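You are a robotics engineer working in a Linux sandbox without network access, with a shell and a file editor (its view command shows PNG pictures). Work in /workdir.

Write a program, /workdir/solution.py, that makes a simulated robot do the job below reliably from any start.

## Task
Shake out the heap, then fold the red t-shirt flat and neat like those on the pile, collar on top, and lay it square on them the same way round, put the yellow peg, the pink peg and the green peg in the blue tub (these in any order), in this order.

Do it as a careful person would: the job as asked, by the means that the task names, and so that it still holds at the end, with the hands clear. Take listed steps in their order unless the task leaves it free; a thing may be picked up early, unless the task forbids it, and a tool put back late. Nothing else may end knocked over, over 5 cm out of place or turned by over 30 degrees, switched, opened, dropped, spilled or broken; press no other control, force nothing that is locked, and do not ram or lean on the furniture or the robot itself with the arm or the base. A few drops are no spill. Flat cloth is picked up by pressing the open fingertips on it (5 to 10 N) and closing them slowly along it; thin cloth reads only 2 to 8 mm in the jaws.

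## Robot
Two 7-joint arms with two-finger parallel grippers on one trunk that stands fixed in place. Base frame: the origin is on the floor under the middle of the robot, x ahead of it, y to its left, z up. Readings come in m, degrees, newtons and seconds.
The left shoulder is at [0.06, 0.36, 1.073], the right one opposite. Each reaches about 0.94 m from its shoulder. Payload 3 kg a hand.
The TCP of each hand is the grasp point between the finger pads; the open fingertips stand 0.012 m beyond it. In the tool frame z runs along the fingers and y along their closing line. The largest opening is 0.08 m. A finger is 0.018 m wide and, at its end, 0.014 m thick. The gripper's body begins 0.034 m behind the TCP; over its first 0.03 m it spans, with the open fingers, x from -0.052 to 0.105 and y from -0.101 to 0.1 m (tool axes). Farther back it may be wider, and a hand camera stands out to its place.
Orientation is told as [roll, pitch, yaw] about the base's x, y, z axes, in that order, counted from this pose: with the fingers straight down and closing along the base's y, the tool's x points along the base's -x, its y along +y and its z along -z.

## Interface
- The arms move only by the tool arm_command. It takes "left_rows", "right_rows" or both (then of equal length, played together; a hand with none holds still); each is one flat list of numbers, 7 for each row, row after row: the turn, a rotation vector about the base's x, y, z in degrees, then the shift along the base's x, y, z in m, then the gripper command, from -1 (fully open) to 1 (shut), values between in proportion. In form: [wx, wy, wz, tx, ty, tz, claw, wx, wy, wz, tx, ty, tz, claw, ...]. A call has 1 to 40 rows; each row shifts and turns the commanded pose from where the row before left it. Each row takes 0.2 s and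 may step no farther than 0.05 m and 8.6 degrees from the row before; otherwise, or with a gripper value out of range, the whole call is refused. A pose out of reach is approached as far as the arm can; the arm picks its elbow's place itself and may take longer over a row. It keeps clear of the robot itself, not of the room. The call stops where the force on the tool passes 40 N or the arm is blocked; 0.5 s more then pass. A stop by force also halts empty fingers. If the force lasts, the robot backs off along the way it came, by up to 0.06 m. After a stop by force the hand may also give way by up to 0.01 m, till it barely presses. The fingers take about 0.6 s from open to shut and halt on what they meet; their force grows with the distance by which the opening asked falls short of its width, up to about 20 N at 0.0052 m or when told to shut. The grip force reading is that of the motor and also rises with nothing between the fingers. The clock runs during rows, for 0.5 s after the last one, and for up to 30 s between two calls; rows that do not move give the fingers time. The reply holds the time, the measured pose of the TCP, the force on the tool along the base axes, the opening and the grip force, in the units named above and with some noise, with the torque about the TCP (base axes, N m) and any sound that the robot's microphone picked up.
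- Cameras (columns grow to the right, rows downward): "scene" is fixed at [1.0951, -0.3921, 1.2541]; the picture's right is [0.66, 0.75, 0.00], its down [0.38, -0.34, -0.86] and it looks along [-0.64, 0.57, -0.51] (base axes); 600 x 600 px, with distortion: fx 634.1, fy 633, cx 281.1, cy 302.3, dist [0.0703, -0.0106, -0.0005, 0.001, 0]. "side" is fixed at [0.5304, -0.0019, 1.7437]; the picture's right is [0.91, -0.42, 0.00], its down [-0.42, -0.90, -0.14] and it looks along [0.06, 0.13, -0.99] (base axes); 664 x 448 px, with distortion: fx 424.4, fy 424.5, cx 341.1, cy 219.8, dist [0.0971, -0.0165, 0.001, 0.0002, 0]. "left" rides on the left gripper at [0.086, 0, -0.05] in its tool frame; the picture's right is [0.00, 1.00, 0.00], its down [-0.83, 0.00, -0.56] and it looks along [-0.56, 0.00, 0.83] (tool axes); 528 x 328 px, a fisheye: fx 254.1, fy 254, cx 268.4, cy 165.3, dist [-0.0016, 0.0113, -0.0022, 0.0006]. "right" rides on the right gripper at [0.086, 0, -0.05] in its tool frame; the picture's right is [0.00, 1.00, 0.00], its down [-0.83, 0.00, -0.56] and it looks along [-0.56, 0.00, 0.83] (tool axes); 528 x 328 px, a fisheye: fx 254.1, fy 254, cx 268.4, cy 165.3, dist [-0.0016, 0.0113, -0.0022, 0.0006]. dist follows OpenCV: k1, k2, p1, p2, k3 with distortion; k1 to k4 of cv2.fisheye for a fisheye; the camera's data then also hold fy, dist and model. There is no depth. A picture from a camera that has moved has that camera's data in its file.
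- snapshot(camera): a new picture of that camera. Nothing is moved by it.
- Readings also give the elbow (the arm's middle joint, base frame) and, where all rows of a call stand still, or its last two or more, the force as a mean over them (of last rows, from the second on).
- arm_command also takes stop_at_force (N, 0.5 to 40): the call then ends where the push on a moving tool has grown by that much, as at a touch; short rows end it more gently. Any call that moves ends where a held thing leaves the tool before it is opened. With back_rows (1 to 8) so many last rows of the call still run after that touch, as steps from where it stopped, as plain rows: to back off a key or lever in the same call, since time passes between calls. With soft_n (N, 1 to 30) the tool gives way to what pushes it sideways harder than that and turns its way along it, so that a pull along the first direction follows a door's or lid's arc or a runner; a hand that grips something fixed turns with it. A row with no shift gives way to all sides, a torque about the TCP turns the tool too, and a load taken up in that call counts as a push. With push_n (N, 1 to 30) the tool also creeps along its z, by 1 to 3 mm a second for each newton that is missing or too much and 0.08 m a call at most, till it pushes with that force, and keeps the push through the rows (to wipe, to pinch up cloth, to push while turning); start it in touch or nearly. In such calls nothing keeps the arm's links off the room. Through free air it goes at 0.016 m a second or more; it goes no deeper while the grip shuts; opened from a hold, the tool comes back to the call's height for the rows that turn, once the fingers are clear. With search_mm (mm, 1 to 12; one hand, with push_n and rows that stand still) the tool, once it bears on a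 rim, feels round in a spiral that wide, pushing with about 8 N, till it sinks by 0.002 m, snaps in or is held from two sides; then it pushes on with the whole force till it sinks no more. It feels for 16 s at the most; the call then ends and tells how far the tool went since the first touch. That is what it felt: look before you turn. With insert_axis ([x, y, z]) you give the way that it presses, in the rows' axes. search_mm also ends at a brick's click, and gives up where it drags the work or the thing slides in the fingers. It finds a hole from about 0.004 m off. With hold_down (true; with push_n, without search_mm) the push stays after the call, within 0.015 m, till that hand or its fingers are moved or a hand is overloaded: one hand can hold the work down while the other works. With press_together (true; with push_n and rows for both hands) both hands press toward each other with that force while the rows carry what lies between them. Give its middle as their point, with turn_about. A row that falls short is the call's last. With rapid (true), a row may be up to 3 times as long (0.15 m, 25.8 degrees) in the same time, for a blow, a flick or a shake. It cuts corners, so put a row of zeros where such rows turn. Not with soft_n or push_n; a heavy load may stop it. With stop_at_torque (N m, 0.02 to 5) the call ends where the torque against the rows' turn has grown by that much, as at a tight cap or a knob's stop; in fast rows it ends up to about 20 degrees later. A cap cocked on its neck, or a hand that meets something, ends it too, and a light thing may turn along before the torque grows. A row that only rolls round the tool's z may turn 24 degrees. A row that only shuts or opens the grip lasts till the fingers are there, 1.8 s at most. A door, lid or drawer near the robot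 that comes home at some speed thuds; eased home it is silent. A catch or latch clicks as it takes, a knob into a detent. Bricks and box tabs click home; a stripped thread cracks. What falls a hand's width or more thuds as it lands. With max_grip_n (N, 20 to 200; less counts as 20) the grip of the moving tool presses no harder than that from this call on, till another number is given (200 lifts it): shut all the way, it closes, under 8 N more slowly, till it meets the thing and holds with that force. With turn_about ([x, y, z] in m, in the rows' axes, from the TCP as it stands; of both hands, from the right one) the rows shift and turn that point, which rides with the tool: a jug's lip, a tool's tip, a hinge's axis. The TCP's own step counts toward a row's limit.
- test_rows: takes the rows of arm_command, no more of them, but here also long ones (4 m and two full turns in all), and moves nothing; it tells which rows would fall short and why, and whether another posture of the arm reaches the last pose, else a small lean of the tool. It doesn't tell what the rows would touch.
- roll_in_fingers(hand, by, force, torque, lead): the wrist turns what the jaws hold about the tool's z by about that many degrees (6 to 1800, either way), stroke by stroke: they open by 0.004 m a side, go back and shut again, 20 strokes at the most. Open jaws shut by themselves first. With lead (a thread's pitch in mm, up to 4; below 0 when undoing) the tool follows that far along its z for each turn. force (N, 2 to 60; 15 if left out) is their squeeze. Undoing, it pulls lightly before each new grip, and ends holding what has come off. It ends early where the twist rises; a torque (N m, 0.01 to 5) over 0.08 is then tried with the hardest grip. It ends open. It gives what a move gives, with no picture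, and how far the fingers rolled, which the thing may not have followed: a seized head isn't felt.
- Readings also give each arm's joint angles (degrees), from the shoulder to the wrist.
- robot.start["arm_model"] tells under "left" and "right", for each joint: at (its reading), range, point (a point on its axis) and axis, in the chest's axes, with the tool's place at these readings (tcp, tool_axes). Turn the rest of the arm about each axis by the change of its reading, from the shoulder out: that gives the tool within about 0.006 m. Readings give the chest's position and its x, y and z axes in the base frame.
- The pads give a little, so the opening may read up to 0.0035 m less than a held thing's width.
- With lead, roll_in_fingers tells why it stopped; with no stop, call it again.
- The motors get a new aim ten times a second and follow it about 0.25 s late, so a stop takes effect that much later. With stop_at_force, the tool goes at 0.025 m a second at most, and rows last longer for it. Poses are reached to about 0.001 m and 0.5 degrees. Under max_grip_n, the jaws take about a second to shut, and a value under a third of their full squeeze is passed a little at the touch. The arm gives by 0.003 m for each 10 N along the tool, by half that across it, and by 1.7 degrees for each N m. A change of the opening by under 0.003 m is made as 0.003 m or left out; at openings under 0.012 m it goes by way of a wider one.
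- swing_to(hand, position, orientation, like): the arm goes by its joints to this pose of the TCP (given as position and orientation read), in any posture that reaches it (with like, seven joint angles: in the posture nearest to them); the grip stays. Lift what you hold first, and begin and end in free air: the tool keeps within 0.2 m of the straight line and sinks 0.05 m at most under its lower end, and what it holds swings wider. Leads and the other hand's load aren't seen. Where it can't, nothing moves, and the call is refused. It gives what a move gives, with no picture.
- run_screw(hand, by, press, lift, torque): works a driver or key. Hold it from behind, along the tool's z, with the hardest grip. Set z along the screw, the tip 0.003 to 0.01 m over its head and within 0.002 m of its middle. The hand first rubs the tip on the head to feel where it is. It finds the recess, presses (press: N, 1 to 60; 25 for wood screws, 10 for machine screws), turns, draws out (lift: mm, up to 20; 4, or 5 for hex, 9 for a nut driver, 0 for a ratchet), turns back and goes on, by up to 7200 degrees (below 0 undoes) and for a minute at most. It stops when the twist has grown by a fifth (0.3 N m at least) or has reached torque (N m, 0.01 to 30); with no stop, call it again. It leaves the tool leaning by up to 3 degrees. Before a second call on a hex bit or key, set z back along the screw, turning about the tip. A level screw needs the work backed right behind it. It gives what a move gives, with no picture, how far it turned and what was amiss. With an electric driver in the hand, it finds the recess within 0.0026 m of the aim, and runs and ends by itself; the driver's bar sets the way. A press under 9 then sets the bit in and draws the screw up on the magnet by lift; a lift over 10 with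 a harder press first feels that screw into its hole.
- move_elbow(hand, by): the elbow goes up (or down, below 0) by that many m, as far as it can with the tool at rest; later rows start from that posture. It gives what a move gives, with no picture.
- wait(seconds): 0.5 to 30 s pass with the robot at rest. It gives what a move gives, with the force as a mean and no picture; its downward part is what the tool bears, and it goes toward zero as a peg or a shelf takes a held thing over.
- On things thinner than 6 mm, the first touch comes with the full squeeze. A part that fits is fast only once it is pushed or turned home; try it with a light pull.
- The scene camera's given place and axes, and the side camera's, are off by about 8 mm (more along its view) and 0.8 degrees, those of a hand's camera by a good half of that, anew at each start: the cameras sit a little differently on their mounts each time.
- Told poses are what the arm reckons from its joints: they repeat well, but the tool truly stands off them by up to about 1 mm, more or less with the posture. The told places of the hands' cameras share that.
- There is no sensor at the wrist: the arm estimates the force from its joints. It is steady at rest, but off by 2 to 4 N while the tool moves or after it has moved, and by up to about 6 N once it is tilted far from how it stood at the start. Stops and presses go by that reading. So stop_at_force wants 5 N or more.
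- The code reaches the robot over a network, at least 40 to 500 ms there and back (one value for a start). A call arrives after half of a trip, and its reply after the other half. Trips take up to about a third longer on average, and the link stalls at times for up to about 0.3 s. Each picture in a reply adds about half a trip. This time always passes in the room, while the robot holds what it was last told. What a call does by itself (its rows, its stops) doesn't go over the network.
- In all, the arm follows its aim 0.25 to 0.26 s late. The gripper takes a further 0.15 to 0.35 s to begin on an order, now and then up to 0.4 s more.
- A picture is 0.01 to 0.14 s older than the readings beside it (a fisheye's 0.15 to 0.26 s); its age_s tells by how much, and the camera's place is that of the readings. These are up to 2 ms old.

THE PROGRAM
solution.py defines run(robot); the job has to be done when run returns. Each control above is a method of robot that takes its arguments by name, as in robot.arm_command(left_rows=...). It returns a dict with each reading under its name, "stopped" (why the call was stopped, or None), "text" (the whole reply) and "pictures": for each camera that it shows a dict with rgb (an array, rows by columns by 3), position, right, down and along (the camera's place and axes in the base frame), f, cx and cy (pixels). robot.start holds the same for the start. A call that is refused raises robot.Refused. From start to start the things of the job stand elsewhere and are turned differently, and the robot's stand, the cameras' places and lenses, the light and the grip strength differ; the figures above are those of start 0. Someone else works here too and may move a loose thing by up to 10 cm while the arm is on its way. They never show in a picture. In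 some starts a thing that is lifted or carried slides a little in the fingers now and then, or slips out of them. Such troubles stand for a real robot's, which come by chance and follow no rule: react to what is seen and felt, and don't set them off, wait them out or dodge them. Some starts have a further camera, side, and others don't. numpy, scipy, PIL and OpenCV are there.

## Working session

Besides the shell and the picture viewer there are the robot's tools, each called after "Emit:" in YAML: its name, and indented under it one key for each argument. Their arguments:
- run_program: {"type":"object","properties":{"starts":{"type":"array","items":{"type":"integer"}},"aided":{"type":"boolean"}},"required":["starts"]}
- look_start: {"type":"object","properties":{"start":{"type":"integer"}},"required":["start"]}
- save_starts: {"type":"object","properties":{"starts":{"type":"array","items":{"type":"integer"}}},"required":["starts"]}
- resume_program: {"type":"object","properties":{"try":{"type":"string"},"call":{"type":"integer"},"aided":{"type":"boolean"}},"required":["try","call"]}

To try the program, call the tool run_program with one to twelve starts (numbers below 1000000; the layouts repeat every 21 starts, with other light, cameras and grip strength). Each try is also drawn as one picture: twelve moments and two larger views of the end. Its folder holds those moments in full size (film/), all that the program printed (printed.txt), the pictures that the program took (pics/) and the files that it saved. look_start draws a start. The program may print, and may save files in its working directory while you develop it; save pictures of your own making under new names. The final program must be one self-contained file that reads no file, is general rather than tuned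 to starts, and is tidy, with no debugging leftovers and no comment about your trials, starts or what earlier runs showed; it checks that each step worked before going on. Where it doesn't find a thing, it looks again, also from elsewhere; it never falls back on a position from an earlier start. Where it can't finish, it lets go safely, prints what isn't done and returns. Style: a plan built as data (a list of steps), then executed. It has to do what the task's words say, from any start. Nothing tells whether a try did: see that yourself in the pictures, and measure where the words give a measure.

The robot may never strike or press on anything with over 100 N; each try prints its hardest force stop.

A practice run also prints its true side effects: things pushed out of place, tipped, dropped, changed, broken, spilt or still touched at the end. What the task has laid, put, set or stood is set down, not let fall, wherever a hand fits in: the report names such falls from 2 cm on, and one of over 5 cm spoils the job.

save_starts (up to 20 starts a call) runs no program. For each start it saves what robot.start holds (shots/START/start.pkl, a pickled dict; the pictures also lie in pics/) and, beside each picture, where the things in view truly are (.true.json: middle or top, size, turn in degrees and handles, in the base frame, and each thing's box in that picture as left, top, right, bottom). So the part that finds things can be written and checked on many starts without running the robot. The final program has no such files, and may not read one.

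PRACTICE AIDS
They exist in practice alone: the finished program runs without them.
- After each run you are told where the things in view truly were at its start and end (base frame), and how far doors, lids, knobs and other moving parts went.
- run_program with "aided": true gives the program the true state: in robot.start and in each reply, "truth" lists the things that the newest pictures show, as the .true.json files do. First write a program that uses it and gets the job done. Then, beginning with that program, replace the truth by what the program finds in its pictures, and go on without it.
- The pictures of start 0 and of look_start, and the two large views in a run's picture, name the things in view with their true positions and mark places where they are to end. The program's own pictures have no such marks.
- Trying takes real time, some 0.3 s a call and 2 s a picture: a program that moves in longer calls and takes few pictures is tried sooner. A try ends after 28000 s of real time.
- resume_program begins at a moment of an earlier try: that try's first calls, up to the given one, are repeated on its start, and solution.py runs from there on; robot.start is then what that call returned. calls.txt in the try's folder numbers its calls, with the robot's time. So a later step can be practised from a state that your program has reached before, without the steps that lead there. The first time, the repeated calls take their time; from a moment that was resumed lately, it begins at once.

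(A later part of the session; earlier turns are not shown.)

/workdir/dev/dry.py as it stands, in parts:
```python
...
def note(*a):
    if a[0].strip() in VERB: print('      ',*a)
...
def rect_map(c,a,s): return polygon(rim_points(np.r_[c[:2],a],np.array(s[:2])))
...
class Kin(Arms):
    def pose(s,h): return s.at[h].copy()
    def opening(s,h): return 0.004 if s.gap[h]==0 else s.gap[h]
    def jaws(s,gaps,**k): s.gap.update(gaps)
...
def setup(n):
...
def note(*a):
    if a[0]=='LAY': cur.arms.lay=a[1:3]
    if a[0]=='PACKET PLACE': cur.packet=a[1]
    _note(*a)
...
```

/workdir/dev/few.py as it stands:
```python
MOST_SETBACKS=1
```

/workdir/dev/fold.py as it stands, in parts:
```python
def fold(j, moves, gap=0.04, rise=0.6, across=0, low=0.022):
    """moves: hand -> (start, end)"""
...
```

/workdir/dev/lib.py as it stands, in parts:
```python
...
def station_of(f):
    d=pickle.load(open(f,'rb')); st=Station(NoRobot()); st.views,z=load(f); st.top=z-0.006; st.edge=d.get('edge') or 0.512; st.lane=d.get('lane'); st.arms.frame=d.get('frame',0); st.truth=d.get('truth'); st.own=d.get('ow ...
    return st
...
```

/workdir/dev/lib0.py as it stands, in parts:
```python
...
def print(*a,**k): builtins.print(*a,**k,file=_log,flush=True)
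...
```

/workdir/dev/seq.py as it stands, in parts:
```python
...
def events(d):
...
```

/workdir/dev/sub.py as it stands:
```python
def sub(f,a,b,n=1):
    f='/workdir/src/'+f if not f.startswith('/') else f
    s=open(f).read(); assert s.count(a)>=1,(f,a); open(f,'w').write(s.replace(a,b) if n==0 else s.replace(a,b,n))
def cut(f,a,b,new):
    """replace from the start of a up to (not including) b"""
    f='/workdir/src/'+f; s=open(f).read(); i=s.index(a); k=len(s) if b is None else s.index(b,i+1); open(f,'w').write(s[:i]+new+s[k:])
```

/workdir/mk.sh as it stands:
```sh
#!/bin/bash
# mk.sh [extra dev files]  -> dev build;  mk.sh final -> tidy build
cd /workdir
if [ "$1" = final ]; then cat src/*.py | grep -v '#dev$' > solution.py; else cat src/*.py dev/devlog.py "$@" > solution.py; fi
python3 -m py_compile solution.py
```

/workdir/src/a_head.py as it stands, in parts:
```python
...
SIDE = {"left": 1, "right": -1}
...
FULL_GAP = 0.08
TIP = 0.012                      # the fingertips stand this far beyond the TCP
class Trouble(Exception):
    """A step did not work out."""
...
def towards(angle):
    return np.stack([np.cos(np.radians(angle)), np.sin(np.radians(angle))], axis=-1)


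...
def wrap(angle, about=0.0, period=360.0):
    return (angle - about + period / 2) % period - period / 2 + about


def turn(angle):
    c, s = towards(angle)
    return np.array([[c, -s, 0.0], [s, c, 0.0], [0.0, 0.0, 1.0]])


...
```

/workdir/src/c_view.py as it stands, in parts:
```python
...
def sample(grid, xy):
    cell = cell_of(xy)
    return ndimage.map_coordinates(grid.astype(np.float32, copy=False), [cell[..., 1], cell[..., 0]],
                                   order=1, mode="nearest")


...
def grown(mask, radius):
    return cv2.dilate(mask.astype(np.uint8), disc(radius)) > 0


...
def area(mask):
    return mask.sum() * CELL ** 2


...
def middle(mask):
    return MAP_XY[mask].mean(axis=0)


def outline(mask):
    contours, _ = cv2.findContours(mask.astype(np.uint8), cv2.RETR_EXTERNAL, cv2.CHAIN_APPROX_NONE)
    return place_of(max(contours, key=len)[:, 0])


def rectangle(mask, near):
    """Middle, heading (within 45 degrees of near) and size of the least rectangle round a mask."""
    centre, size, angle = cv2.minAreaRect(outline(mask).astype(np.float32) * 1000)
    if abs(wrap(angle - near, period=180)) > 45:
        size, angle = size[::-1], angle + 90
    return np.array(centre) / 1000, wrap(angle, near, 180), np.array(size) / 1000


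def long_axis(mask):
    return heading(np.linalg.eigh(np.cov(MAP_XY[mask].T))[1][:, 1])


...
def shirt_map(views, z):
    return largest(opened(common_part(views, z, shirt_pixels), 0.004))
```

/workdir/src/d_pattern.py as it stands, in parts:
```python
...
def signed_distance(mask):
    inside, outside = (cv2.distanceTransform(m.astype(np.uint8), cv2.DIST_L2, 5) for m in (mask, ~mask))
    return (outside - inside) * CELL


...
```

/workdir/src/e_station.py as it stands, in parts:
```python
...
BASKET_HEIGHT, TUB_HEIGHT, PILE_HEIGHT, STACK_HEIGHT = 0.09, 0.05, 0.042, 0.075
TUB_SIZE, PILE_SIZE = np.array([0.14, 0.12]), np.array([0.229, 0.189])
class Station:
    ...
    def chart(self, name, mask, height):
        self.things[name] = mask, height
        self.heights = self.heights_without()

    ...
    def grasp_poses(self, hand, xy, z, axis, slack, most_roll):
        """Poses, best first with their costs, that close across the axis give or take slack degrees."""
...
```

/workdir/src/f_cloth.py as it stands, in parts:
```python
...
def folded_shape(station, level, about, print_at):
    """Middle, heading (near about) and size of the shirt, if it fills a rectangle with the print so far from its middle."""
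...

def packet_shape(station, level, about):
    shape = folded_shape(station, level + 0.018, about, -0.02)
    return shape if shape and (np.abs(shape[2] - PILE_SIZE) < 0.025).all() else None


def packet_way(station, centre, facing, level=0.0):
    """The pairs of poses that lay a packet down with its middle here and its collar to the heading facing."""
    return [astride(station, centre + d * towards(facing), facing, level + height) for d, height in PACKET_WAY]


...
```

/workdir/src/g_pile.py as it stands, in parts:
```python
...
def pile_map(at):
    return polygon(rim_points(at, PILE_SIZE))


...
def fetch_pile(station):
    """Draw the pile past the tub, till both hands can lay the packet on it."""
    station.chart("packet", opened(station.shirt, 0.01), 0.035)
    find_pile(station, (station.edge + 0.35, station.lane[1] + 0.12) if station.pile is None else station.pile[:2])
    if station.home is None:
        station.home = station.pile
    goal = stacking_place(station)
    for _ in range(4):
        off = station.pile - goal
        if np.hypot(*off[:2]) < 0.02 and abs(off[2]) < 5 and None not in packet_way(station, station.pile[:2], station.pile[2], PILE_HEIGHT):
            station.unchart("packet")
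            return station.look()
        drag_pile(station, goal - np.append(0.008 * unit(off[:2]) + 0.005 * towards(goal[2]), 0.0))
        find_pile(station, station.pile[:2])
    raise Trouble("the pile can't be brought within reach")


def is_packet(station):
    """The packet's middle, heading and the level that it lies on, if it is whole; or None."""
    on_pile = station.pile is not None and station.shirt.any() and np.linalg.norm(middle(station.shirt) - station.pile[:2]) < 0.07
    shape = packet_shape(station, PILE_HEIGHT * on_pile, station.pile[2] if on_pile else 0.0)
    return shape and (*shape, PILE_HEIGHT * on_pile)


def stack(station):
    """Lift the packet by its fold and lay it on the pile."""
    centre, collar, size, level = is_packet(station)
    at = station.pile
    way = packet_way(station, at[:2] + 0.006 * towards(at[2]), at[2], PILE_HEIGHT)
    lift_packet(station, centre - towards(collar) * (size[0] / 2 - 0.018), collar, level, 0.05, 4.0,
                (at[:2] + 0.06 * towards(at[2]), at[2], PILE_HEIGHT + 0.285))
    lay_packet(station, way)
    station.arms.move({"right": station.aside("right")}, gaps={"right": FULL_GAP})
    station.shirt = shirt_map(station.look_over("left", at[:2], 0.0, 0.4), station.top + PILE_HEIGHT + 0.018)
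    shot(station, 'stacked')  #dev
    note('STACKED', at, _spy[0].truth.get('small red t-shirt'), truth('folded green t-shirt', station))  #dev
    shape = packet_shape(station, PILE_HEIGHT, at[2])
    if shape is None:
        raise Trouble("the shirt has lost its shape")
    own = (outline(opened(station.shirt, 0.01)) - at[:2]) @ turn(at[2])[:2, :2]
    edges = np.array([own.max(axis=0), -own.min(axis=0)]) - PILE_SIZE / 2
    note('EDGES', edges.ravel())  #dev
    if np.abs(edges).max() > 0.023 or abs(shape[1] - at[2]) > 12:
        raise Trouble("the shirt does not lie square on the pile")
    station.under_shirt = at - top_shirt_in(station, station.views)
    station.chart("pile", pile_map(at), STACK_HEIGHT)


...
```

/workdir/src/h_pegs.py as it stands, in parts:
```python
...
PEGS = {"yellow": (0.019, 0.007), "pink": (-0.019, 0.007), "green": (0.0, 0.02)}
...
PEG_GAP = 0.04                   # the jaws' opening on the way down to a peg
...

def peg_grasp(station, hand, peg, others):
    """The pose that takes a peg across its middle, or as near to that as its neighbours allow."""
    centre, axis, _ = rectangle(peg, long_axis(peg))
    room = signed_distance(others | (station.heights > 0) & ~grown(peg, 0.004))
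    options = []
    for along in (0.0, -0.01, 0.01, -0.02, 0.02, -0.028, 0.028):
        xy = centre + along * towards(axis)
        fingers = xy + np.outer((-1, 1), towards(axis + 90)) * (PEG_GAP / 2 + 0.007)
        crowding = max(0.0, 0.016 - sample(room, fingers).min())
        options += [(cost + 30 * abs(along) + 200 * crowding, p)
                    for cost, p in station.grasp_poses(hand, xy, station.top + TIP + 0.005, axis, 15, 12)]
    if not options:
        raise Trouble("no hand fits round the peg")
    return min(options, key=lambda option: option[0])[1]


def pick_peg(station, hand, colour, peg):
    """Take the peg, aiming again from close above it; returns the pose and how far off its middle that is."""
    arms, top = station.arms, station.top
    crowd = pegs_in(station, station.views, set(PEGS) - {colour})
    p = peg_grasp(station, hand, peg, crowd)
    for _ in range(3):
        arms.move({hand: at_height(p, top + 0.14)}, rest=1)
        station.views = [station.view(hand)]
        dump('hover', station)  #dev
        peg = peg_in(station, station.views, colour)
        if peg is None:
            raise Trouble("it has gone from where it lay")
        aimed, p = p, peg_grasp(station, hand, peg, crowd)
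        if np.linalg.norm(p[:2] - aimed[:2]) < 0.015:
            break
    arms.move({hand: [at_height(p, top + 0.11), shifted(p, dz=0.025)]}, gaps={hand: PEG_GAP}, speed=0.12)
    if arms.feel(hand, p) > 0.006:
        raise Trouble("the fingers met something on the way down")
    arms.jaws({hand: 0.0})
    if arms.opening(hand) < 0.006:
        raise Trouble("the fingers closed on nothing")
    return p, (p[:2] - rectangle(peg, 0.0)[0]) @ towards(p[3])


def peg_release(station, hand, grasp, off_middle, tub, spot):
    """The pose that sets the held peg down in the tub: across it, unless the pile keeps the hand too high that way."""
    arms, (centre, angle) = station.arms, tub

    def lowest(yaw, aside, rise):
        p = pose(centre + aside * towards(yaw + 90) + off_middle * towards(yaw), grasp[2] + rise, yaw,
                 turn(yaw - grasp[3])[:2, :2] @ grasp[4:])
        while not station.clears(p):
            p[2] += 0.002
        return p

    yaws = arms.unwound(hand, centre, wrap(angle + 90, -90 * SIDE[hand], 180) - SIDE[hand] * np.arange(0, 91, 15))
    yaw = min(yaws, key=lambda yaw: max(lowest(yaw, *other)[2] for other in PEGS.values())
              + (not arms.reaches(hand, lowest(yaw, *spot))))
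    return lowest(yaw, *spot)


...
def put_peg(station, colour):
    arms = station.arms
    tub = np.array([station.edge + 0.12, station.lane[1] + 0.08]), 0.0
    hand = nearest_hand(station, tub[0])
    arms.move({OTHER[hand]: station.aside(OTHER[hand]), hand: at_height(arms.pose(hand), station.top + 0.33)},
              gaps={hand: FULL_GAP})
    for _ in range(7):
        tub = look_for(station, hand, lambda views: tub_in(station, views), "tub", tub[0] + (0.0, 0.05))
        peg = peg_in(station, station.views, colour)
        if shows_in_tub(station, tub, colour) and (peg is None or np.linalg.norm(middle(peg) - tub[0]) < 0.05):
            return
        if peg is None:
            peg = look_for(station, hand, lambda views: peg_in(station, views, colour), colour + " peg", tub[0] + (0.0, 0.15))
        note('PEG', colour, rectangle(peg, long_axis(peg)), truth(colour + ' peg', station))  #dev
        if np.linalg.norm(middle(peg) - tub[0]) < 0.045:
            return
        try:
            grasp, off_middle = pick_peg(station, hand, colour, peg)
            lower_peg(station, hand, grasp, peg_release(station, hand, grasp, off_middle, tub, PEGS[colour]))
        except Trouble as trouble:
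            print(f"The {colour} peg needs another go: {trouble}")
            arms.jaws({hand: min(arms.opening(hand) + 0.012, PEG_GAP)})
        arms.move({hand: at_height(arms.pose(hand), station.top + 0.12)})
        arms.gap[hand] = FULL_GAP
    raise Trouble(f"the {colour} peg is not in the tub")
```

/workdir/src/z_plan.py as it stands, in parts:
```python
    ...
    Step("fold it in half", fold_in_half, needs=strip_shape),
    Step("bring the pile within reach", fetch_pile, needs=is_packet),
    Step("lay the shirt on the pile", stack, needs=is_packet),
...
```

```bash
cd /workdir; cat > /tmp/e.py <<'E'
exec(open('/workdir/dev/sub.py').read())
sub('h_pegs.py',"wrap(angle + 90, -90 * SIDE[hand], 180) - SIDE[hand] * np.arange(0, 91, 15))","wrap(angle + 90, -90 * SIDE[hand], 180) + SIDE[hand] * np.arange(0, 91, 15))")
cut('h_pegs.py','def peg_grasp','def pick_peg','''def peg_grasp(station, hand, peg, others):
    """The pose and the opening that take a peg across its middle, or as near to that as its neighbours allow."""
    centre, axis, _ = rectangle(peg, long_axis(peg))
    room = signed_distance(others | (station.heights > 0) & ~grown(peg, 0.004))
    options = []
    for along in (0.0, -0.01, 0.01, -0.02, 0.02, -0.028, 0.028):
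        xy = centre + along * towards(axis)
        for cost, p in station.grasp_poses(hand, xy, station.top + TIP + 0.005, axis, 45, 16):
            askew = abs(wrap(p[3] - axis, period=180)) / 45
            gap = PEG_GAP + 0.02 * askew ** 2
            fingers = xy + np.outer((-1, 1), towards(p[3] + 90)) * (gap / 2 + 0.007)
            crowding = max(0.0, 0.016 - sample(room, fingers).min())
            options.append((cost + (30 + 60 * askew) * abs(along) + 200 * crowding + askew ** 2, p, gap))
    if not options:
        raise Trouble("no hand fits round the peg")
    return min(options, key=lambda option: option[0])[1:]


''')
sub('h_pegs.py',"    p = peg_grasp(station, hand, peg, crowd)\n","    p, gap = peg_grasp(station, hand, peg, crowd)\n")
sub('h_pegs.py',"aimed, p = p, peg_grasp(station, hand, peg, crowd)","aimed, (p, gap) = p, peg_grasp(station, hand, peg, crowd)")
sub('h_pegs.py',"gaps={hand: PEG_GAP}, speed=0.12)","gaps={hand: gap}, speed=0.12)")
sub('h_pegs.py',"arms.jaws({hand: min(arms.opening(hand) + 0.012, PEG_GAP)})","arms.jaws({hand: min(arms.opening(hand) + 0.012, FULL_GAP)})")
sub('g_pile.py','''    for _ in range(4):
        off = station.pile - goal''','''    for _ in range(7):
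        off = station.pile - goal''')
E
python3 /tmp/e.py; ./mk.sh dev/few.py
cat > dev/t_pegs.py <<'E'
exec(open('/workdir/dev/dry.py').read().split("if __name__")[0])
rng=np.random.default_rng(0)
for n in [n for n in range(21) if n not in (9,16)]:
    st=setup(n); st.things.pop('low things'); st.chart('tub',rect_map(*st.T['blue tub']),0.05); c,a,_=st.T['folded green t-shirt']; tub=st.T['blue tub'][0][:2],st.T['blue tub'][1]+90
    out=[]
    for sh in ((0,0,0),(-0.025,0,0),(-0.015,0.02,-10),(-0.015,0.02,10)):
        st.chart('pile',pile_map(np.r_[c[:2],a+90]+sh),STACK_HEIGHT)
        m=grown(rect_map(*st.T['green peg']),0.004)
        try:
            p,g=peg_grasp(st,'left',m,m&False); o=f'al{np.linalg.norm(p[:2]-middle(m))*1000:2.0f} off{wrap(p[3]-long_axis(m),period=180):3.0f} roll{p[4:]@towards(p[3]+90):3.0f}'
        except Trouble: o='NONE'
        g=pose(np.array([0.57,0.45]),st.top+0.017,-90); r=[peg_release(st,'left',g,0,tub,s) for s in PEGS.values()]
        out.append(o+f' yaw{r[0][3]:4.0f} z'+','.join(f'{(q[2]-st.top)*1000:.0f}' for q in r))
    print(n,' | '.join(out),flush=True)
E
python3 dev/t_pegs.py
```

```text
0 al 1 off -1 roll  0 yaw -57 z24,24,37 | al 1 off -1 roll  0 yaw -27 z24,24,37 | al 1 off -1 roll  0 yaw -42 z24,24,37 | al 1 off -1 roll  0 yaw -27 z24,24,37
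1 al 0 off  0 roll  0 yaw -29 z24,24,37 | al 0 off  0 roll  0 yaw   1 z24,24,37 | al 0 off  0 roll  0 yaw -29 z24,24,37 | al 0 off  0 roll  0 yaw   1 z24,24,37
2 al 0 off 16 roll  0 yaw -97 z24,24,37 | al 0 off 16 roll  0 yaw -52 z24,24,37 | al 0 off 31 roll  0 yaw -37 z24,24,37 | al 0 off 16 roll  0 yaw -52 z24,24,37
3 al 0 off -1 roll  0 yaw -67 z24,24,37 | al 0 off -1 roll  0 yaw -37 z24,24,37 | al 0 off -1 roll  0 yaw -52 z24,24,37 | al 0 off -1 roll  0 yaw -37 z24,24,37
4 al 0 off  1 roll  0 yaw -46 z24,24,37 | al 0 off  1 roll  0 yaw -31 z24,24,37 | al 0 off  1 roll  0 yaw -46 z24,24,37 | al 0 off  1 roll  0 yaw -31 z24,24,37
5 al 0 off 46 roll  0 yaw -72 z24,24,37 | al 0 off 46 roll -0 yaw -42 z24,24,37 | al28 off 46 roll -0 yaw -72 z24,24,37 | al 0 off 46 roll  4 yaw -72 z24,24,37
6 al 0 off 30 roll -0 yaw -87 z24,24,37 | al28 off 15 roll  0 yaw -87 z24,24,37 | al20 off 45 roll  8 yaw -87 z24,24,37 | al28 off 15 roll  4 yaw -87 z24,24,37
7 al 0 off 15 roll  0 yaw -19 z24,24,37 | al 0 off 15 roll -0 yaw  -4 z24,24,37 | al10 off 15 roll  0 yaw -19 z24,24,37 | al 0 off 15 roll -0 yaw  -4 z24,24,37
8 al 0 off  0 roll  0 yaw -55 z24,24,37 | al 0 off  0 roll  0 yaw -40 z24,24,37 | al 0 off  0 roll  0 yaw -40 z24,24,37 | al 0 off  0 roll  0 yaw -40 z26,24,37
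10 al 0 off  1 roll  0 yaw -42 z24,24,37 | al 0 off  1 roll  0 yaw -27 z24,24,37 | al 0 off 16 roll  0 yaw -27 z24,24,37 | al10 off  1 roll  0 yaw -12 z24,24,37
11 al 0 off  0 roll  0 yaw -58 z24,24,37 | al 0 off  0 roll  0 yaw -28 z24,24,37 | al 0 off  0 roll  0 yaw -43 z24,24,37 | al 0 off  0 roll  0 yaw -28 z24,24,37
12 al 0 off -0 roll  0 yaw -27 z24,24,37 | al 0 off -0 roll  0 yaw -27 z24,24,37 | al10 off -0 roll  0 yaw -27 z24,24,37 | al 0 off -0 roll  0 yaw -27 z24,24,37
13 al 0 off 45 roll -0 yaw -83 z24,24,37 | al20 off-30 roll 12 yaw -83 z24,24,37 | al28 off 45 roll  4 yaw -83 z24,24,37 | al28 off-15 roll 12 yaw -83 z24,24,37
14 al 0 off -0 roll  0 yaw-113 z24,24,37 | al 0 off -0 roll  0 yaw -38 z24,24,37 | al10 off -0 roll  0 yaw -38 z24,24,37 | al10 off -0 roll  0 yaw -53 z24,24,37
15 al 0 off -1 roll  0 yaw -85 z24,24,37 | al 0 off -1 roll  0 yaw -55 z24,24,37 | al 0 off -1 roll  0 yaw -70 z24,24,37 | al 0 off -1 roll  0 yaw -85 z24,24,37
17 al10 off -0 roll  0 yaw -58 z24,24,37 | al 0 off -0 roll  0 yaw -43 z24,24,37 | al 0 off 15 roll  0 yaw -43 z24,24,37 | al10 off -0 roll  0 yaw -28 z24,24,37
18 al20 off 29 roll  0 yaw -75 z24,24,37 | al20 off 29 roll  0 yaw -45 z24,24,37 | al 0 off 44 roll -0 yaw -75 z34,24,37 | al 0 off 44 roll -0 yaw -75 z24,24,37
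19 al20 off -0 roll  0 yaw -22 z24,24,37 | al28 off -0 roll  4 yaw  -7 z24,24,37 | al20 off 15 roll  0 yaw -22 z24,24,37 | al28 off 15 roll  0 yaw  -7 z24,24,37
20 al 0 off -2 roll  0 yaw -52 z24,24,37 | al 0 off -2 roll  0 yaw -22 z24,24,37 | al10 off -2 roll  0 yaw -38 z24,24,37 | al 0 off -2 roll  0 yaw -22 z24,24,37
```

```bash
cd /workdir; cat > dev/t_out.py <<'E'
exec(open('/workdir/dev/seq.py').read().split("if __name__")[0])
def prof(mask,c,a,size):
    out=[]
    for k,(L,W) in ((0,size),(90,size[::-1]),(180,size),(270,size[::-1])):
        d=np.arange(L/2-0.05,L/2+0.02,0.001); t=np.linspace(-0.45,0.45,31)*W
        e=d[0]+0.001*sample(mask,c+d[:,None,None]*towards(a+k)+t[:,None]*towards(a+k+90)).sum(axis=0)
        out.append((e.max()-np.median(e),np.median(e)))
    return np.array(out)
for d in sorted(sum((glob.glob(f'/workdir/runs/{r}*') for r in sys.argv[1:]),[])):
    ev=events(d)
    for i,e in enumerate(ev):
        tab=e[3]=='fold' and not e[4] and e[0].endswith('look.pkl'); pile=e[3]=='lay' and e[0].endswith('over.pkl')
        if not(tab or pile): continue
        st=station_of(e[0]); m=shirt_map(st.views,st.top+(0.06 if pile else 0.018))
        if area(m)<0.02: continue
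        c,a,s=rectangle(m,-8); p=prof(m,c,a,s)
        print(d[-11:],e[0][-12:-4],'PILE ' if pile else 'table',(s*1000).round(),'fill %.2f'%(area(m)/s.prod()),'out far,left,near,right',(p[:,0]*1000).round(),'core',((p[0,1]+p[2,1])*1000).round(),((p[1,1]+p[3,1])*1000).round())
E
python3 dev/t_out.py 041 042 043
```

```text
/041_start0 v35_look table [222. 212.] fill 0.85 out far,left,near,right [10. 10. 12.  6.] core 203.0 199.0
/041_start1 v13_look table [185. 419.] fill 0.88 out far,left,near,right [ 3. 13.  6.  6.] core 176.0 401.0
041_start10 v14_look table [238. 206.] fill 0.89 out far,left,near,right [8. 7. 5. 3.] core 226.0 198.0
041_start10 v22_over PILE  [219. 195.] fill 0.92 out far,left,near,right [8. 3. 2. 3.] core 211.0 190.0
041_start12 v14_look table [252. 178.] fill 0.89 out far,left,near,right [14.  4.  8.  3.] core 233.0 174.0
041_start12 v21_over PILE  [231. 195.] fill 0.83 out far,left,near,right [20.  2.  5. 14.] core 208.0 182.0
041_start12 v40_look table [183. 405.] fill 0.82 out far,left,near,right [ 3. 12. 18. 20.] core 164.0 375.0
041_start13 v31_look table [236. 200.] fill 0.85 out far,left,near,right [13.  8. 10.  5.] core 215.0 189.0
041_start15 v13_look table [353. 329.] fill 0.75 out far,left,near,right [ 9. 18. 51. 15.] core 295.0 297.0
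041_start15 v26_look table [359. 348.] fill 0.76 out far,left,near,right [50. 19.  6. 14.] core 304.0 318.0
041_start18 v13_look table [232. 410.] fill 0.74 out far,left,near,right [35. 14. 10. 45.] core 190.0 354.0
041_start18 v44_look table [235. 196.] fill 0.87 out far,left,near,right [ 6. 17.  1.  7.] core 230.0 174.0
/041_start2 v11_look table [220. 194.] fill 0.89 out far,left,near,right [ 5.  6.  2. 12.] core 214.0 179.0
041_start20 v16_look table [181. 425.] fill 0.85 out far,left,near,right [11. 27.  3. 10.] core 170.0 390.0
041_start20 v34_look table [222. 176.] fill 0.91 out far,left,near,right [8. 2. 2. 6.] core 215.0 171.0
/041_start4 v14_look table [230. 216.] fill 0.86 out far,left,near,right [ 7.  7.  3. 18.] core 223.0 194.0
/041_start4 v27_look table [243. 208.] fill 0.88 out far,left,near,right [ 7. 11.  5.  2.] core 233.0 198.0
/041_start4 v45_look table [236. 186.] fill 0.91 out far,left,near,right [6. 4. 6. 6.] core 227.0 179.0
/041_start4 v52_over PILE  [225. 196.] fill 0.89 out far,left,near,right [ 6. 12.  4.  5.] core 217.0 180.0
/041_start5 v10_look table [197. 370.] fill 0.74 out far,left,near,right [36.  8. 17. 10.] core 145.0 355.0
/041_start5 v30_look table [171. 406.] fill 0.79 out far,left,near,right [22. 11.  6.  9.] core 143.0 388.0
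/041_start7 v14_look table [233. 202.] fill 0.89 out far,left,near,right [9. 6. 4. 5.] core 222.0 194.0
/041_start7 v24_over PILE  [231. 210.] fill 0.87 out far,left,near,right [11.  8.  5.  6.] core 217.0 197.0
/042_start0 v12_look table [222. 190.] fill 0.89 out far,left,near,right [10.  6.  4.  6.] core 211.0 181.0
/042_start0 v19_over PILE  [236. 196.] fill 0.87 out far,left,near,right [12. 12.  2.  4.] core 223.0 183.0
042_start11 v16_look table [228. 196.] fill 0.90 out far,left,near,right [8. 4. 5. 7.] core 217.0 187.0
042_start11 v23_over PILE  [226. 203.] fill 0.86 out far,left,near,right [ 8. 11.  5. 10.] core 216.0 183.0
/042_start3 v12_look table [230. 188.] fill 0.89 out far,left,near,right [ 4. 10.  2.  6.] core 225.0 175.0
/042_start3 v19_over PILE  [237. 198.] fill 0.85 out far,left,near,right [11. 10.  5. 10.] core 223.0 180.0
/042_start5 v12_look table [224. 180.] fill 0.91 out far,left,near,right [12.  2.  2.  4.] core 213.0 177.0
/042_start5 v19_over PILE  [242. 193.] fill 0.87 out far,left,near,right [14.  4.  4.  9.] core 225.0 182.0
/042_start6 v12_look table [228. 194.] fill 0.88 out far,left,near,right [12. 10.  1.  8.] core 217.0 179.0
/042_start6 v19_over PILE  [221. 190.] fill 0.90 out far,left,near,right [9. 6. 2. 5.] core 213.0 180.0
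043_start21 v12_look table [228. 197.] fill 0.89 out far,left,near,right [10. 11.  4.  4.] core 217.0 184.0
043_start21 v19_over PILE  [216. 191.] fill 0.90 out far,left,near,right [8. 2. 2. 7.] core 206.0 185.0
043_start28 v20_look table [227. 194.] fill 0.88 out far,left,near,right [ 8. 11.  4.  3.] core 216.0 183.0
043_start28 v27_over PILE  [226. 187.] fill 0.89 out far,left,near,right [10.  6.  4.  5.] core 215.0 178.0
043_start34 v20_look table [228. 206.] fill 0.78 out far,left,near,right [11. 28.  8.  2.] core 211.0 179.0
043_start35 v12_look table [244. 196.] fill 0.89 out far,left,near,right [ 6. 10.  4.  5.] core 236.0 184.0
043_start35 v19_over PILE  [220. 193.] fill 0.92 out far,left,near,right [7. 2. 3. 5.] core 212.0 189.0
043_start36 v13_look table [221. 180.] fill 0.93 out far,left,near,right [5. 2. 3. 2.] core 214.0 180.0
043_start36 v20_over PILE  [235. 196.] fill 0.88 out far,left,near,right [7. 7. 6. 7.] core 224.0 184.0
043_start38 v15_look table [226. 194.] fill 0.88 out far,left,near,right [11.  8.  3.  8.] core 215.0 181.0
043_start38 v22_over PILE  [215. 192.] fill 0.88 out far,left,near,right [8. 8. 6. 5.] core 204.0 179.0
043_start39 v12_look table [236. 182.] fill 0.87 out far,left,near,right [8. 8. 3. 4.] core 227.0 173.0
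```

```bash
cd /workdir; awk '/STEP fold its/{f=1} /STEP bring/{f=0} f' runs/043_start34/log.txt | sed 's/E\[[^]]*\] J\[[^]]*\]//g; s/w=[0-9]*//' | cut -c1-230; awk '/STEP fold its/{f=1} /STEP fold it in/{f=0} f' runs/043_start38/log.txt | sed 's/E\[[^]]*\] J\[[^]]*\]//g; s/w=[0-9]*//' | cut -c1-230; ls runs/043_start34/*hang*
```

```text
STEP fold its sides under 456.0
  PART sleeve -1 0.96 [0.751 0.199] -89 of [0.753 0.197] -89
  PART shoulder -1 0.98 [0.748 0.2  ] -88 of [0.753 0.197] -89
  PART hem -1 0.94 [0.748 0.193] -89 of [0.753 0.197] -89
FLAT 0.002588 0.41055577273531135 -89.6565667670781 [0.13  0.072]
  PART sleeve -1 0.96 [0.751 0.199] -89 of [0.753 0.197] -89
  PART shoulder -1 0.98 [0.748 0.2  ] -88 of [0.753 0.197] -89
  PART hem -1 0.94 [0.748 0.193] -89 of [0.753 0.197] -89
FLAT 0.002588 0.41055577273531135 -89.6565667670781 [0.13  0.072]
FOLD {'left': (array([  0.668,   0.164,   0.752, -89.657,  -0.06 ,  10.   ]), np.float64(-89.6565667670781)), 'right': (array([  0.671,  -0.211,   0.752,  90.343,   0.06 , -10.   ]), np.float64(90.3434332329219))} [ 0.683 -0.054]
  #171 t=461.6   L[0.667 0.169 0.764][  0  10 -89]F[-0.5 -0.4  0.3] 45.1mm 0.0N  R[ 0.673 -0.205  0.764][ 0 10 91]F[-0.1  1.4 -0.2] 44.9mm 0.0N   
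  #172 t=463.8  {'stop_at_force': 6} L[0.667 0.169 0.756][  0  10 -89]F[0.1 0.2 1.8] 45.1mm 0.0N  R[ 0.673 -0.205  0.756][ 0 10 91]F[-0.8 -0.8  1.1] 44.9mm 0.1N  stopped in row 6 (right hand): the force on the tool changed by as m
  #173 t=470.4  {'push_n': 9} L[0.668 0.169 0.756][  0  10 -89]F[ 0.  -0.2 10.4] 4.6mm 5.2N  R[ 0.673 -0.205  0.756][ 0 10 91]F[-0.1 -0.9  9.1] 3.5mm 30.8N   
  #174 t=473.8   L[0.63  0.131 1.205][ 12  -5 -90]F[0.2 0.  0.4] 4.4mm 4.2N  R[ 0.634 -0.226  1.204][-13  -3  91]F[-0.3  0.  -0.9] 3.3mm 31.2N   
  #175 t=476.3  {'stop_at_force': 5} L[0.63  0.156 1.205][ 12  -5 -90]F[-0.2 -2.4 -0.8] 4.2mm 2.5N  R[ 0.634 -0.251  1.204][-13  -3  91]F[-0.4  2.  -0.1] 3.3mm 30.8N  stopped in row 8 (left hand): the force on the tool changed by 
  #176 t=477.2   L[0.632 0.15  1.21 ][ 13  -5 -90]F[-0.3  0.1 -0.9] 4.2mm 3.7N  R[ 0.635 -0.247  1.211][-14  -2  91]F[-0.4 -0.7 -0.9] 3.3mm 30.9N   
  #177 t=479.2  {'rapid': True} L[0.632 0.15  1.21 ][ 13  -5 -90]F[ 0.1 -0.5 -0.8] 4.2mm 3.1N  R[ 0.635 -0.247  1.211][-14  -2  91]F[ 0.3  1.  -0.6] 3.3mm 30.9N   
HANG 0.3949211579439045 None
  #178 t=486.5   L[0.709 0.156 0.769][   0    0 -115]F[ 0.1 -0.3 -0.2] 4.2mm 3.5N  R[ 0.54  -0.199  0.77 ][ 0  0 66]F[0.8 0.1 0.7] 3.3mm 30.9N   
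  #179 t=488.3   L[0.709 0.156 0.769][   0    0 -115]F[ 0.3  0.3 -0.3] 40.0mm 0.0N  R[ 0.541 -0.199  0.77 ][ 0  0 66]F[ 0.5 -0.3  0.6] 40.5mm 0.0N   
  #180 t=489.9   L[0.709 0.156 0.868][   0    0 -115]F[ 0.3  0.9 -0.4] 40.0mm 0.0N  R[ 0.54  -0.199  0.87 ][ 0  0 66]F[ 0.2 -1.4 -0.4] 40.5mm 0.1N   
  #181 t=492.4   L[0.672 0.152 1.171][  0   0 -90]F[-0.3  0.6 -0.4] 80.1mm 0.1N  R[ 0.675 -0.249  1.171][ 0  0 90]F[-0.2 -0.6 -0.3] 80.1mm 0.2N   
DUMP v18_look call 183 area 0.0613
STEP fold it in half 492.4
SHAPE [ 0.669 -0.054] 68.01756286621094 [0.422 0.168] fill 0.847 print [ 0.006 -0.011] 0.0032
SHAPE [ 0.669 -0.054] 68.01756286621094 [0.422 0.168] fill 0.847 print [ 0.006 -0.011] 0.0032
PACKET PLACE [ 0.651 -0.144]
ASTRIDE {'left': array([  0.616,  -0.057,   0.758, -21.982,  20.401,  -8.235]), 'right': array([  0.705,  -0.093,   0.758, 158.018, -18.546,   7.486])} 0.007850912312286157
  #184 t=497.1   L[ 0.549 -0.041  0.958][  0 -22 -21]F[-0.5  1.   0.1] 70.0mm 0.0N  R[ 0.693 -0.097  0.958][  0 -20 159]F[-1.2 -0.5  0.8] 70.0mm 0.0N   
  #185 t=499.6   L[ 0.617 -0.051  0.771][  0 -22 -22]F[-1.   0.6  1.2] 70.0mm 0.0N  R[ 0.705 -0.086  0.771][  0 -20 158]F[-1.  -0.8  0.3] 70.0mm 0.1N   
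  #186 t=501.5  {'stop_at_force': 6} L[ 0.617 -0.053  0.76 ][  0 -22 -22]F[-0.9  0.9  2.9] 70.0mm 0.0N  R[ 0.706 -0.086  0.76 ][  0 -20 158]F[-1.3 -0.3  3.7] 70.0mm 0.0N   
  #187 t=506.0  {'push_n': 11} L[ 0.621 -0.054  0.758][  0 -23 -22]F[ 0.8  0.6 10.4] 6.6mm 23.6N  R[ 0.706 -0.084  0.759][  0 -19 159]F[ 0.1  0.6 11. ] 7.3mm 19.6N   
  #188 t=512.1   L[ 0.707 -0.051  1.027][  0 -15 -89]F[-0.8 -1.   0.7] 6.2mm 23.0N  R[ 0.708 -0.148  1.028][  0 -16  90]F[0.1 1.2 0.1] 7.0mm 18.6N   
  #190 t=518.2   L[ 0.573 -0.092  0.771][  0 -16 -90]F[-0.2  0.   1.9] 6.2mm 23.5N  R[ 0.573 -0.186  0.771][  0 -16  91]F[-0.4  0.4 -0.1] 7.0mm 18.4N   
  #191 t=524.0   L[ 0.573 -0.091  0.771][  0 -16 -90]F[-0.9  0.3  0.1] 40.3mm 0.1N  R[ 0.573 -0.186  0.771][  0 -16  91]F[-1.1 -0.2 -0.5] 40.0mm 0.1N   
  #192 t=525.5   L[ 0.572 -0.091  0.871][  0 -16 -90]F[ 0.  -0.2 -1. ] 40.3mm 0.1N  R[ 0.573 -0.187  0.871][  0 -16  91]F[-1.2 -0.7  0.1] 40.0mm 0.1N   
  #193 t=528.5   L[0.671 0.152 1.171][  0   0 -89]F[-0.3  0.2 -0.2] 80.1mm 0.2N  R[ 0.675 -0.248  1.17 ][ 0  0 90]F[-1.  -0.5 -0.1] 80.1mm 0.1N   
DUMP v20_look call 195 area 0.0399
STEP fold its sides under 292.2
  PART sleeve -1 0.96 [0.771 0.225] -89 of [0.771 0.223] -89
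  PART shoulder -1 0.95 [0.768 0.225] -89 of [0.771 0.223] -89
  PART hem -1 0.95 [0.768 0.22 ] -89 of [0.771 0.223] -89
FLAT 0.002276 0.41028755232353853 -89.58713870374712 [0.129 0.069]
  PART sleeve -1 0.96 [0.771 0.225] -89 of [0.771 0.223] -89
  PART shoulder -1 0.95 [0.768 0.225] -89 of [0.771 0.223] -89
  PART hem -1 0.95 [0.768 0.22 ] -89 of [0.771 0.223] -89
FLAT 0.002276 0.41028755232353853 -89.58713870374712 [0.129 0.069]
FOLD {'left': (array([  0.688,   0.19 ,   0.752, -89.587,  -0.072,  10.   ]), np.float64(-89.58713870374712)), 'right': (array([  0.691,  -0.184,   0.752,  90.413,   0.173, -23.999]), np.float64(90.41286129625288))} [ 0.685 -0.018
  #120 t=297.5   L[0.688 0.193 0.764][  0  10 -89]F[ 0.7 -2.5  0.9] 45.0mm 0.1N  R[ 0.692 -0.181  0.763][ 0 24 91]F[1.1 1.1 1.7] 45.0mm 0.0N   
  #121 t=299.3  {'stop_at_force': 6} L[0.688 0.192 0.757][  0  10 -89]F[-0.3 -1.8  2.8] 45.0mm 0.0N  R[ 0.692 -0.181  0.757][ 0 24 91]F[0.3 1.  2.6] 45.0mm 0.0N  stopped in row 6 (left hand): the force on the tool changed by as mu
  #122 t=302.5  {'push_n': 9} L[0.688 0.192 0.756][  0  10 -89]F[-1.6 -0.1  7.9] 3.4mm 33.4N  R[ 0.693 -0.182  0.756][ 0 24 90]F[-0.1 -0.5  9.9] 3.1mm 32.9N   
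  #123 t=305.6   L[0.633 0.164 1.205][ 13  -4 -90]F[ 0.   0.3 -2.1] 3.4mm 33.2N  R[ 0.634 -0.193  1.206][-13  -3  91]F[0.4 1.9 1.4] 3.1mm 32.8N   
  #124 t=307.8  {'stop_at_force': 5} L[0.633 0.191 1.205][ 13  -4 -90]F[-0.4 -2.8 -0.6] 3.4mm 33.1N  R[ 0.634 -0.22   1.206][-13  -3  91]F[0.8 4.6 1.7] 3.1mm 32.9N  stopped in row 8 (right hand): the force on the tool changed by a
  #125 t=308.5   L[0.635 0.185 1.209][ 13  -4 -90]F[-0.3 -1.4 -0.1] 3.4mm 32.6N  R[ 0.636 -0.215  1.21 ][-13  -3  91]F[1.  2.  2.2] 3.1mm 32.6N   
  #126 t=310.3  {'rapid': True} L[0.634 0.184 1.208][ 13  -4 -90]F[ 0.7 -0.6  0. ] 3.4mm 32.9N  R[ 0.636 -0.215  1.21 ][-13  -3  91]F[1.3 3.8 1.5] 3.1mm 32.9N   
HANG 0.39860132735507525 None
  #127 t=317.3   L[0.712 0.193 0.769][   0    0 -115]F[ 0.  -2.   0.9] 3.4mm 33.0N  R[ 0.538 -0.168  0.77 ][ 0  0 65]F[2.3 1.7 1.7] 3.1mm 33.0N   
  #128 t=318.4   L[0.712 0.193 0.768][   0    0 -115]F[ 0.3 -0.4  0.5] 40.6mm 0.0N  R[ 0.538 -0.168  0.77 ][ 0  0 65]F[ 0.5 -0.2  1.6] 40.0mm 0.1N   
  #129 t=319.8   L[0.712 0.193 0.867][   0    0 -115]F[ 0.6 -0.3 -0.6] 40.6mm 0.0N  R[ 0.539 -0.168  0.87 ][ 0  0 65]F[ 0.6 -0.1  0.6] 40.0mm 0.1N   
  #130 t=322.0   L[0.674 0.184 1.171][  0   0 -90]F[-0.1  2.   1.4] 80.0mm 0.0N  R[ 0.676 -0.215  1.171][ 0  0 90]F[1.2 0.7 3.2] 80.0mm 0.0N   
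DUMP v13_look call 132 area 0.0678
runs/043_start34/v19_hang.jpg
```

```bash
cd /workdir; cat > /tmp/e.py <<'E'
exec(open('/workdir/dev/sub.py').read())
cut('f_cloth.py','def packet_shape','def packet_way','''def sticking_out(station, level, centre, angle, size):
    """How far anything stands out from the packet's sides or its fold."""
    own = (outline(shirt_map(station.views, station.top + level)) - centre) @ turn(angle)[:2, :2]
    along, across = (np.abs(own) < 0.45 * size).T
    edges = own[along & (own[:, 1] > 0), 1], -own[along & (own[:, 1] < 0), 1], -own[across & (own[:, 0] < 0), 0]
    note('OUT', [edge.max() - np.median(edge) for edge in edges])  #dev
    return max(edge.max() - np.median(edge) for edge in edges)


def packet_shape(station, level, about):
    shape = folded_shape(station, level + 0.018, about, -0.02)
    neat = shape and (np.abs(shape[2] - PILE_SIZE) < 0.025).all() and sticking_out(station, level + 0.018, *shape) < 0.0155
    return shape if neat else None


''')
sub('g_pile.py','''def stack(station):''','''def packet_on_table(station):
    packet = is_packet(station)
    return packet and packet[-1] == 0


def stack(station):''')
sub('z_plan.py','fetch_pile, needs=is_packet','fetch_pile, needs=packet_on_table')
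E
python3 /tmp/e.py
cat >> dev/t_out.py <<'E'
        print('      ->',round(sticking_out(st,0.06 if pile else 0.018,c,a,s),4))
E
python3 dev/t_out.py 042 043 | paste - - | cut -c1-150; echo "MOST_SETBACKS=3" > dev/few.py; ./mk.sh dev/few.py; V=" " timeout 500 python3 dev/dry.py 1 12 2>&1 | cut -c1-200
```

```text
/042_start0 v12_look table [222. 190.] fill 0.89 out far,left,near,right [10.  6.  4.  6.] core 211.0 181.0	      -> 0.008
/042_start0 v19_over PILE  [236. 196.] fill 0.87 out far,left,near,right [12. 12.  2.  4.] core 223.0 183.0	      -> 0.016
042_start11 v16_look table [228. 196.] fill 0.90 out far,left,near,right [8. 4. 5. 7.] core 217.0 187.0	      -> 0.0078
042_start11 v23_over PILE  [226. 203.] fill 0.86 out far,left,near,right [ 8. 11.  5. 10.] core 216.0 183.0	      -> 0.0137
/042_start3 v12_look table [230. 188.] fill 0.89 out far,left,near,right [ 4. 10.  2.  6.] core 225.0 175.0	      -> 0.01
/042_start3 v19_over PILE  [237. 198.] fill 0.85 out far,left,near,right [11. 10.  5. 10.] core 223.0 180.0	      -> 0.0223
/042_start5 v12_look table [224. 180.] fill 0.91 out far,left,near,right [12.  2.  2.  4.] core 213.0 177.0	      -> 0.004
/042_start5 v19_over PILE  [242. 193.] fill 0.87 out far,left,near,right [14.  4.  4.  9.] core 225.0 182.0	      -> 0.0121
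/042_start6 v12_look table [228. 194.] fill 0.88 out far,left,near,right [12. 10.  1.  8.] core 217.0 179.0	      -> 0.01
/042_start6 v19_over PILE  [221. 190.] fill 0.90 out far,left,near,right [9. 6. 2. 5.] core 213.0 180.0	      -> 0.0067
043_start21 v12_look table [228. 197.] fill 0.89 out far,left,near,right [10. 11.  4.  4.] core 217.0 184.0	      -> 0.0114
043_start21 v19_over PILE  [216. 191.] fill 0.90 out far,left,near,right [8. 2. 2. 7.] core 206.0 185.0	      -> 0.008
043_start28 v20_look table [227. 194.] fill 0.88 out far,left,near,right [ 8. 11.  4.  3.] core 216.0 183.0	      -> 0.0109
043_start28 v27_over PILE  [226. 187.] fill 0.89 out far,left,near,right [10.  6.  4.  5.] core 215.0 178.0	      -> 0.0063
043_start34 v20_look table [228. 206.] fill 0.78 out far,left,near,right [11. 28.  8.  2.] core 211.0 179.0	      -> 0.028
043_start35 v12_look table [244. 196.] fill 0.89 out far,left,near,right [ 6. 10.  4.  5.] core 236.0 184.0	      -> 0.0098
043_start35 v19_over PILE  [220. 193.] fill 0.92 out far,left,near,right [7. 2. 3. 5.] core 212.0 189.0	      -> 0.0063
043_start36 v13_look table [221. 180.] fill 0.93 out far,left,near,right [5. 2. 3. 2.] core 214.0 180.0	      -> 0.0036
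043_start36 v20_over PILE  [235. 196.] fill 0.88 out far,left,near,right [7. 7. 6. 7.] core 224.0 184.0	      -> 0.0146
043_start38 v15_look table [226. 194.] fill 0.88 out far,left,near,right [11.  8.  3.  8.] core 215.0 181.0	      -> 0.01
043_start38 v22_over PILE  [215. 192.] fill 0.88 out far,left,near,right [8. 8. 6. 5.] core 204.0 179.0	      -> 0.0117
043_start39 v12_look table [236. 182.] fill 0.87 out far,left,near,right [8. 8. 3. 4.] core 227.0 173.0	      -> 0.008
1 lane [-0.33   0.132] edge 0.515 top 0.740 frame 0.2
12 lane [-0.34   0.126] edge 0.511 top 0.740 frame -0.5
```

```bash
cd /workdir; cat > /tmp/e.py <<'E'
exec(open('/workdir/dev/sub.py').read())
cut('f_cloth.py','def sticking_out','def packet_shape','''def sticking_out(station, level, centre, angle, size):
    """How far anything stands out from the packet's sides or its fold."""
    shirt, out, along = shirt_map(station.views, station.top + level), np.arange(0.04, 0.15, 0.001), np.linspace(-0.45, 0.45, 31)
    edges = [0.001 * sample(shirt, centre + out[:, None, None] * towards(angle + side)
                            + length * along[:, None] * towards(angle + side + 90)).sum(axis=0)
             for side, length in ((90, size[0]), (180, size[1]), (270, size[0]))]
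    note('OUT', np.max(edges, axis=1) - np.median(edges, axis=1))  #dev
    return (np.max(edges, axis=1) - np.median(edges, axis=1)).max()


''')
sub('f_cloth.py','*shape) < 0.0155','*shape) < 0.015')
E
python3 /tmp/e.py; python3 dev/t_out.py 042 043 | paste - - | awk '{print $NF}' | tr '\n' ' '; ./mk.sh dev/few.py
```

```text
0.006 0.012 0.0074 0.0109 0.01 0.0102 0.004 0.009 0.01 0.0058 0.0112 0.0071 0.0108 0.0056 0.0284 0.0101 0.0045 0.0035 0.0073 0.008 0.0082 0.008 
```

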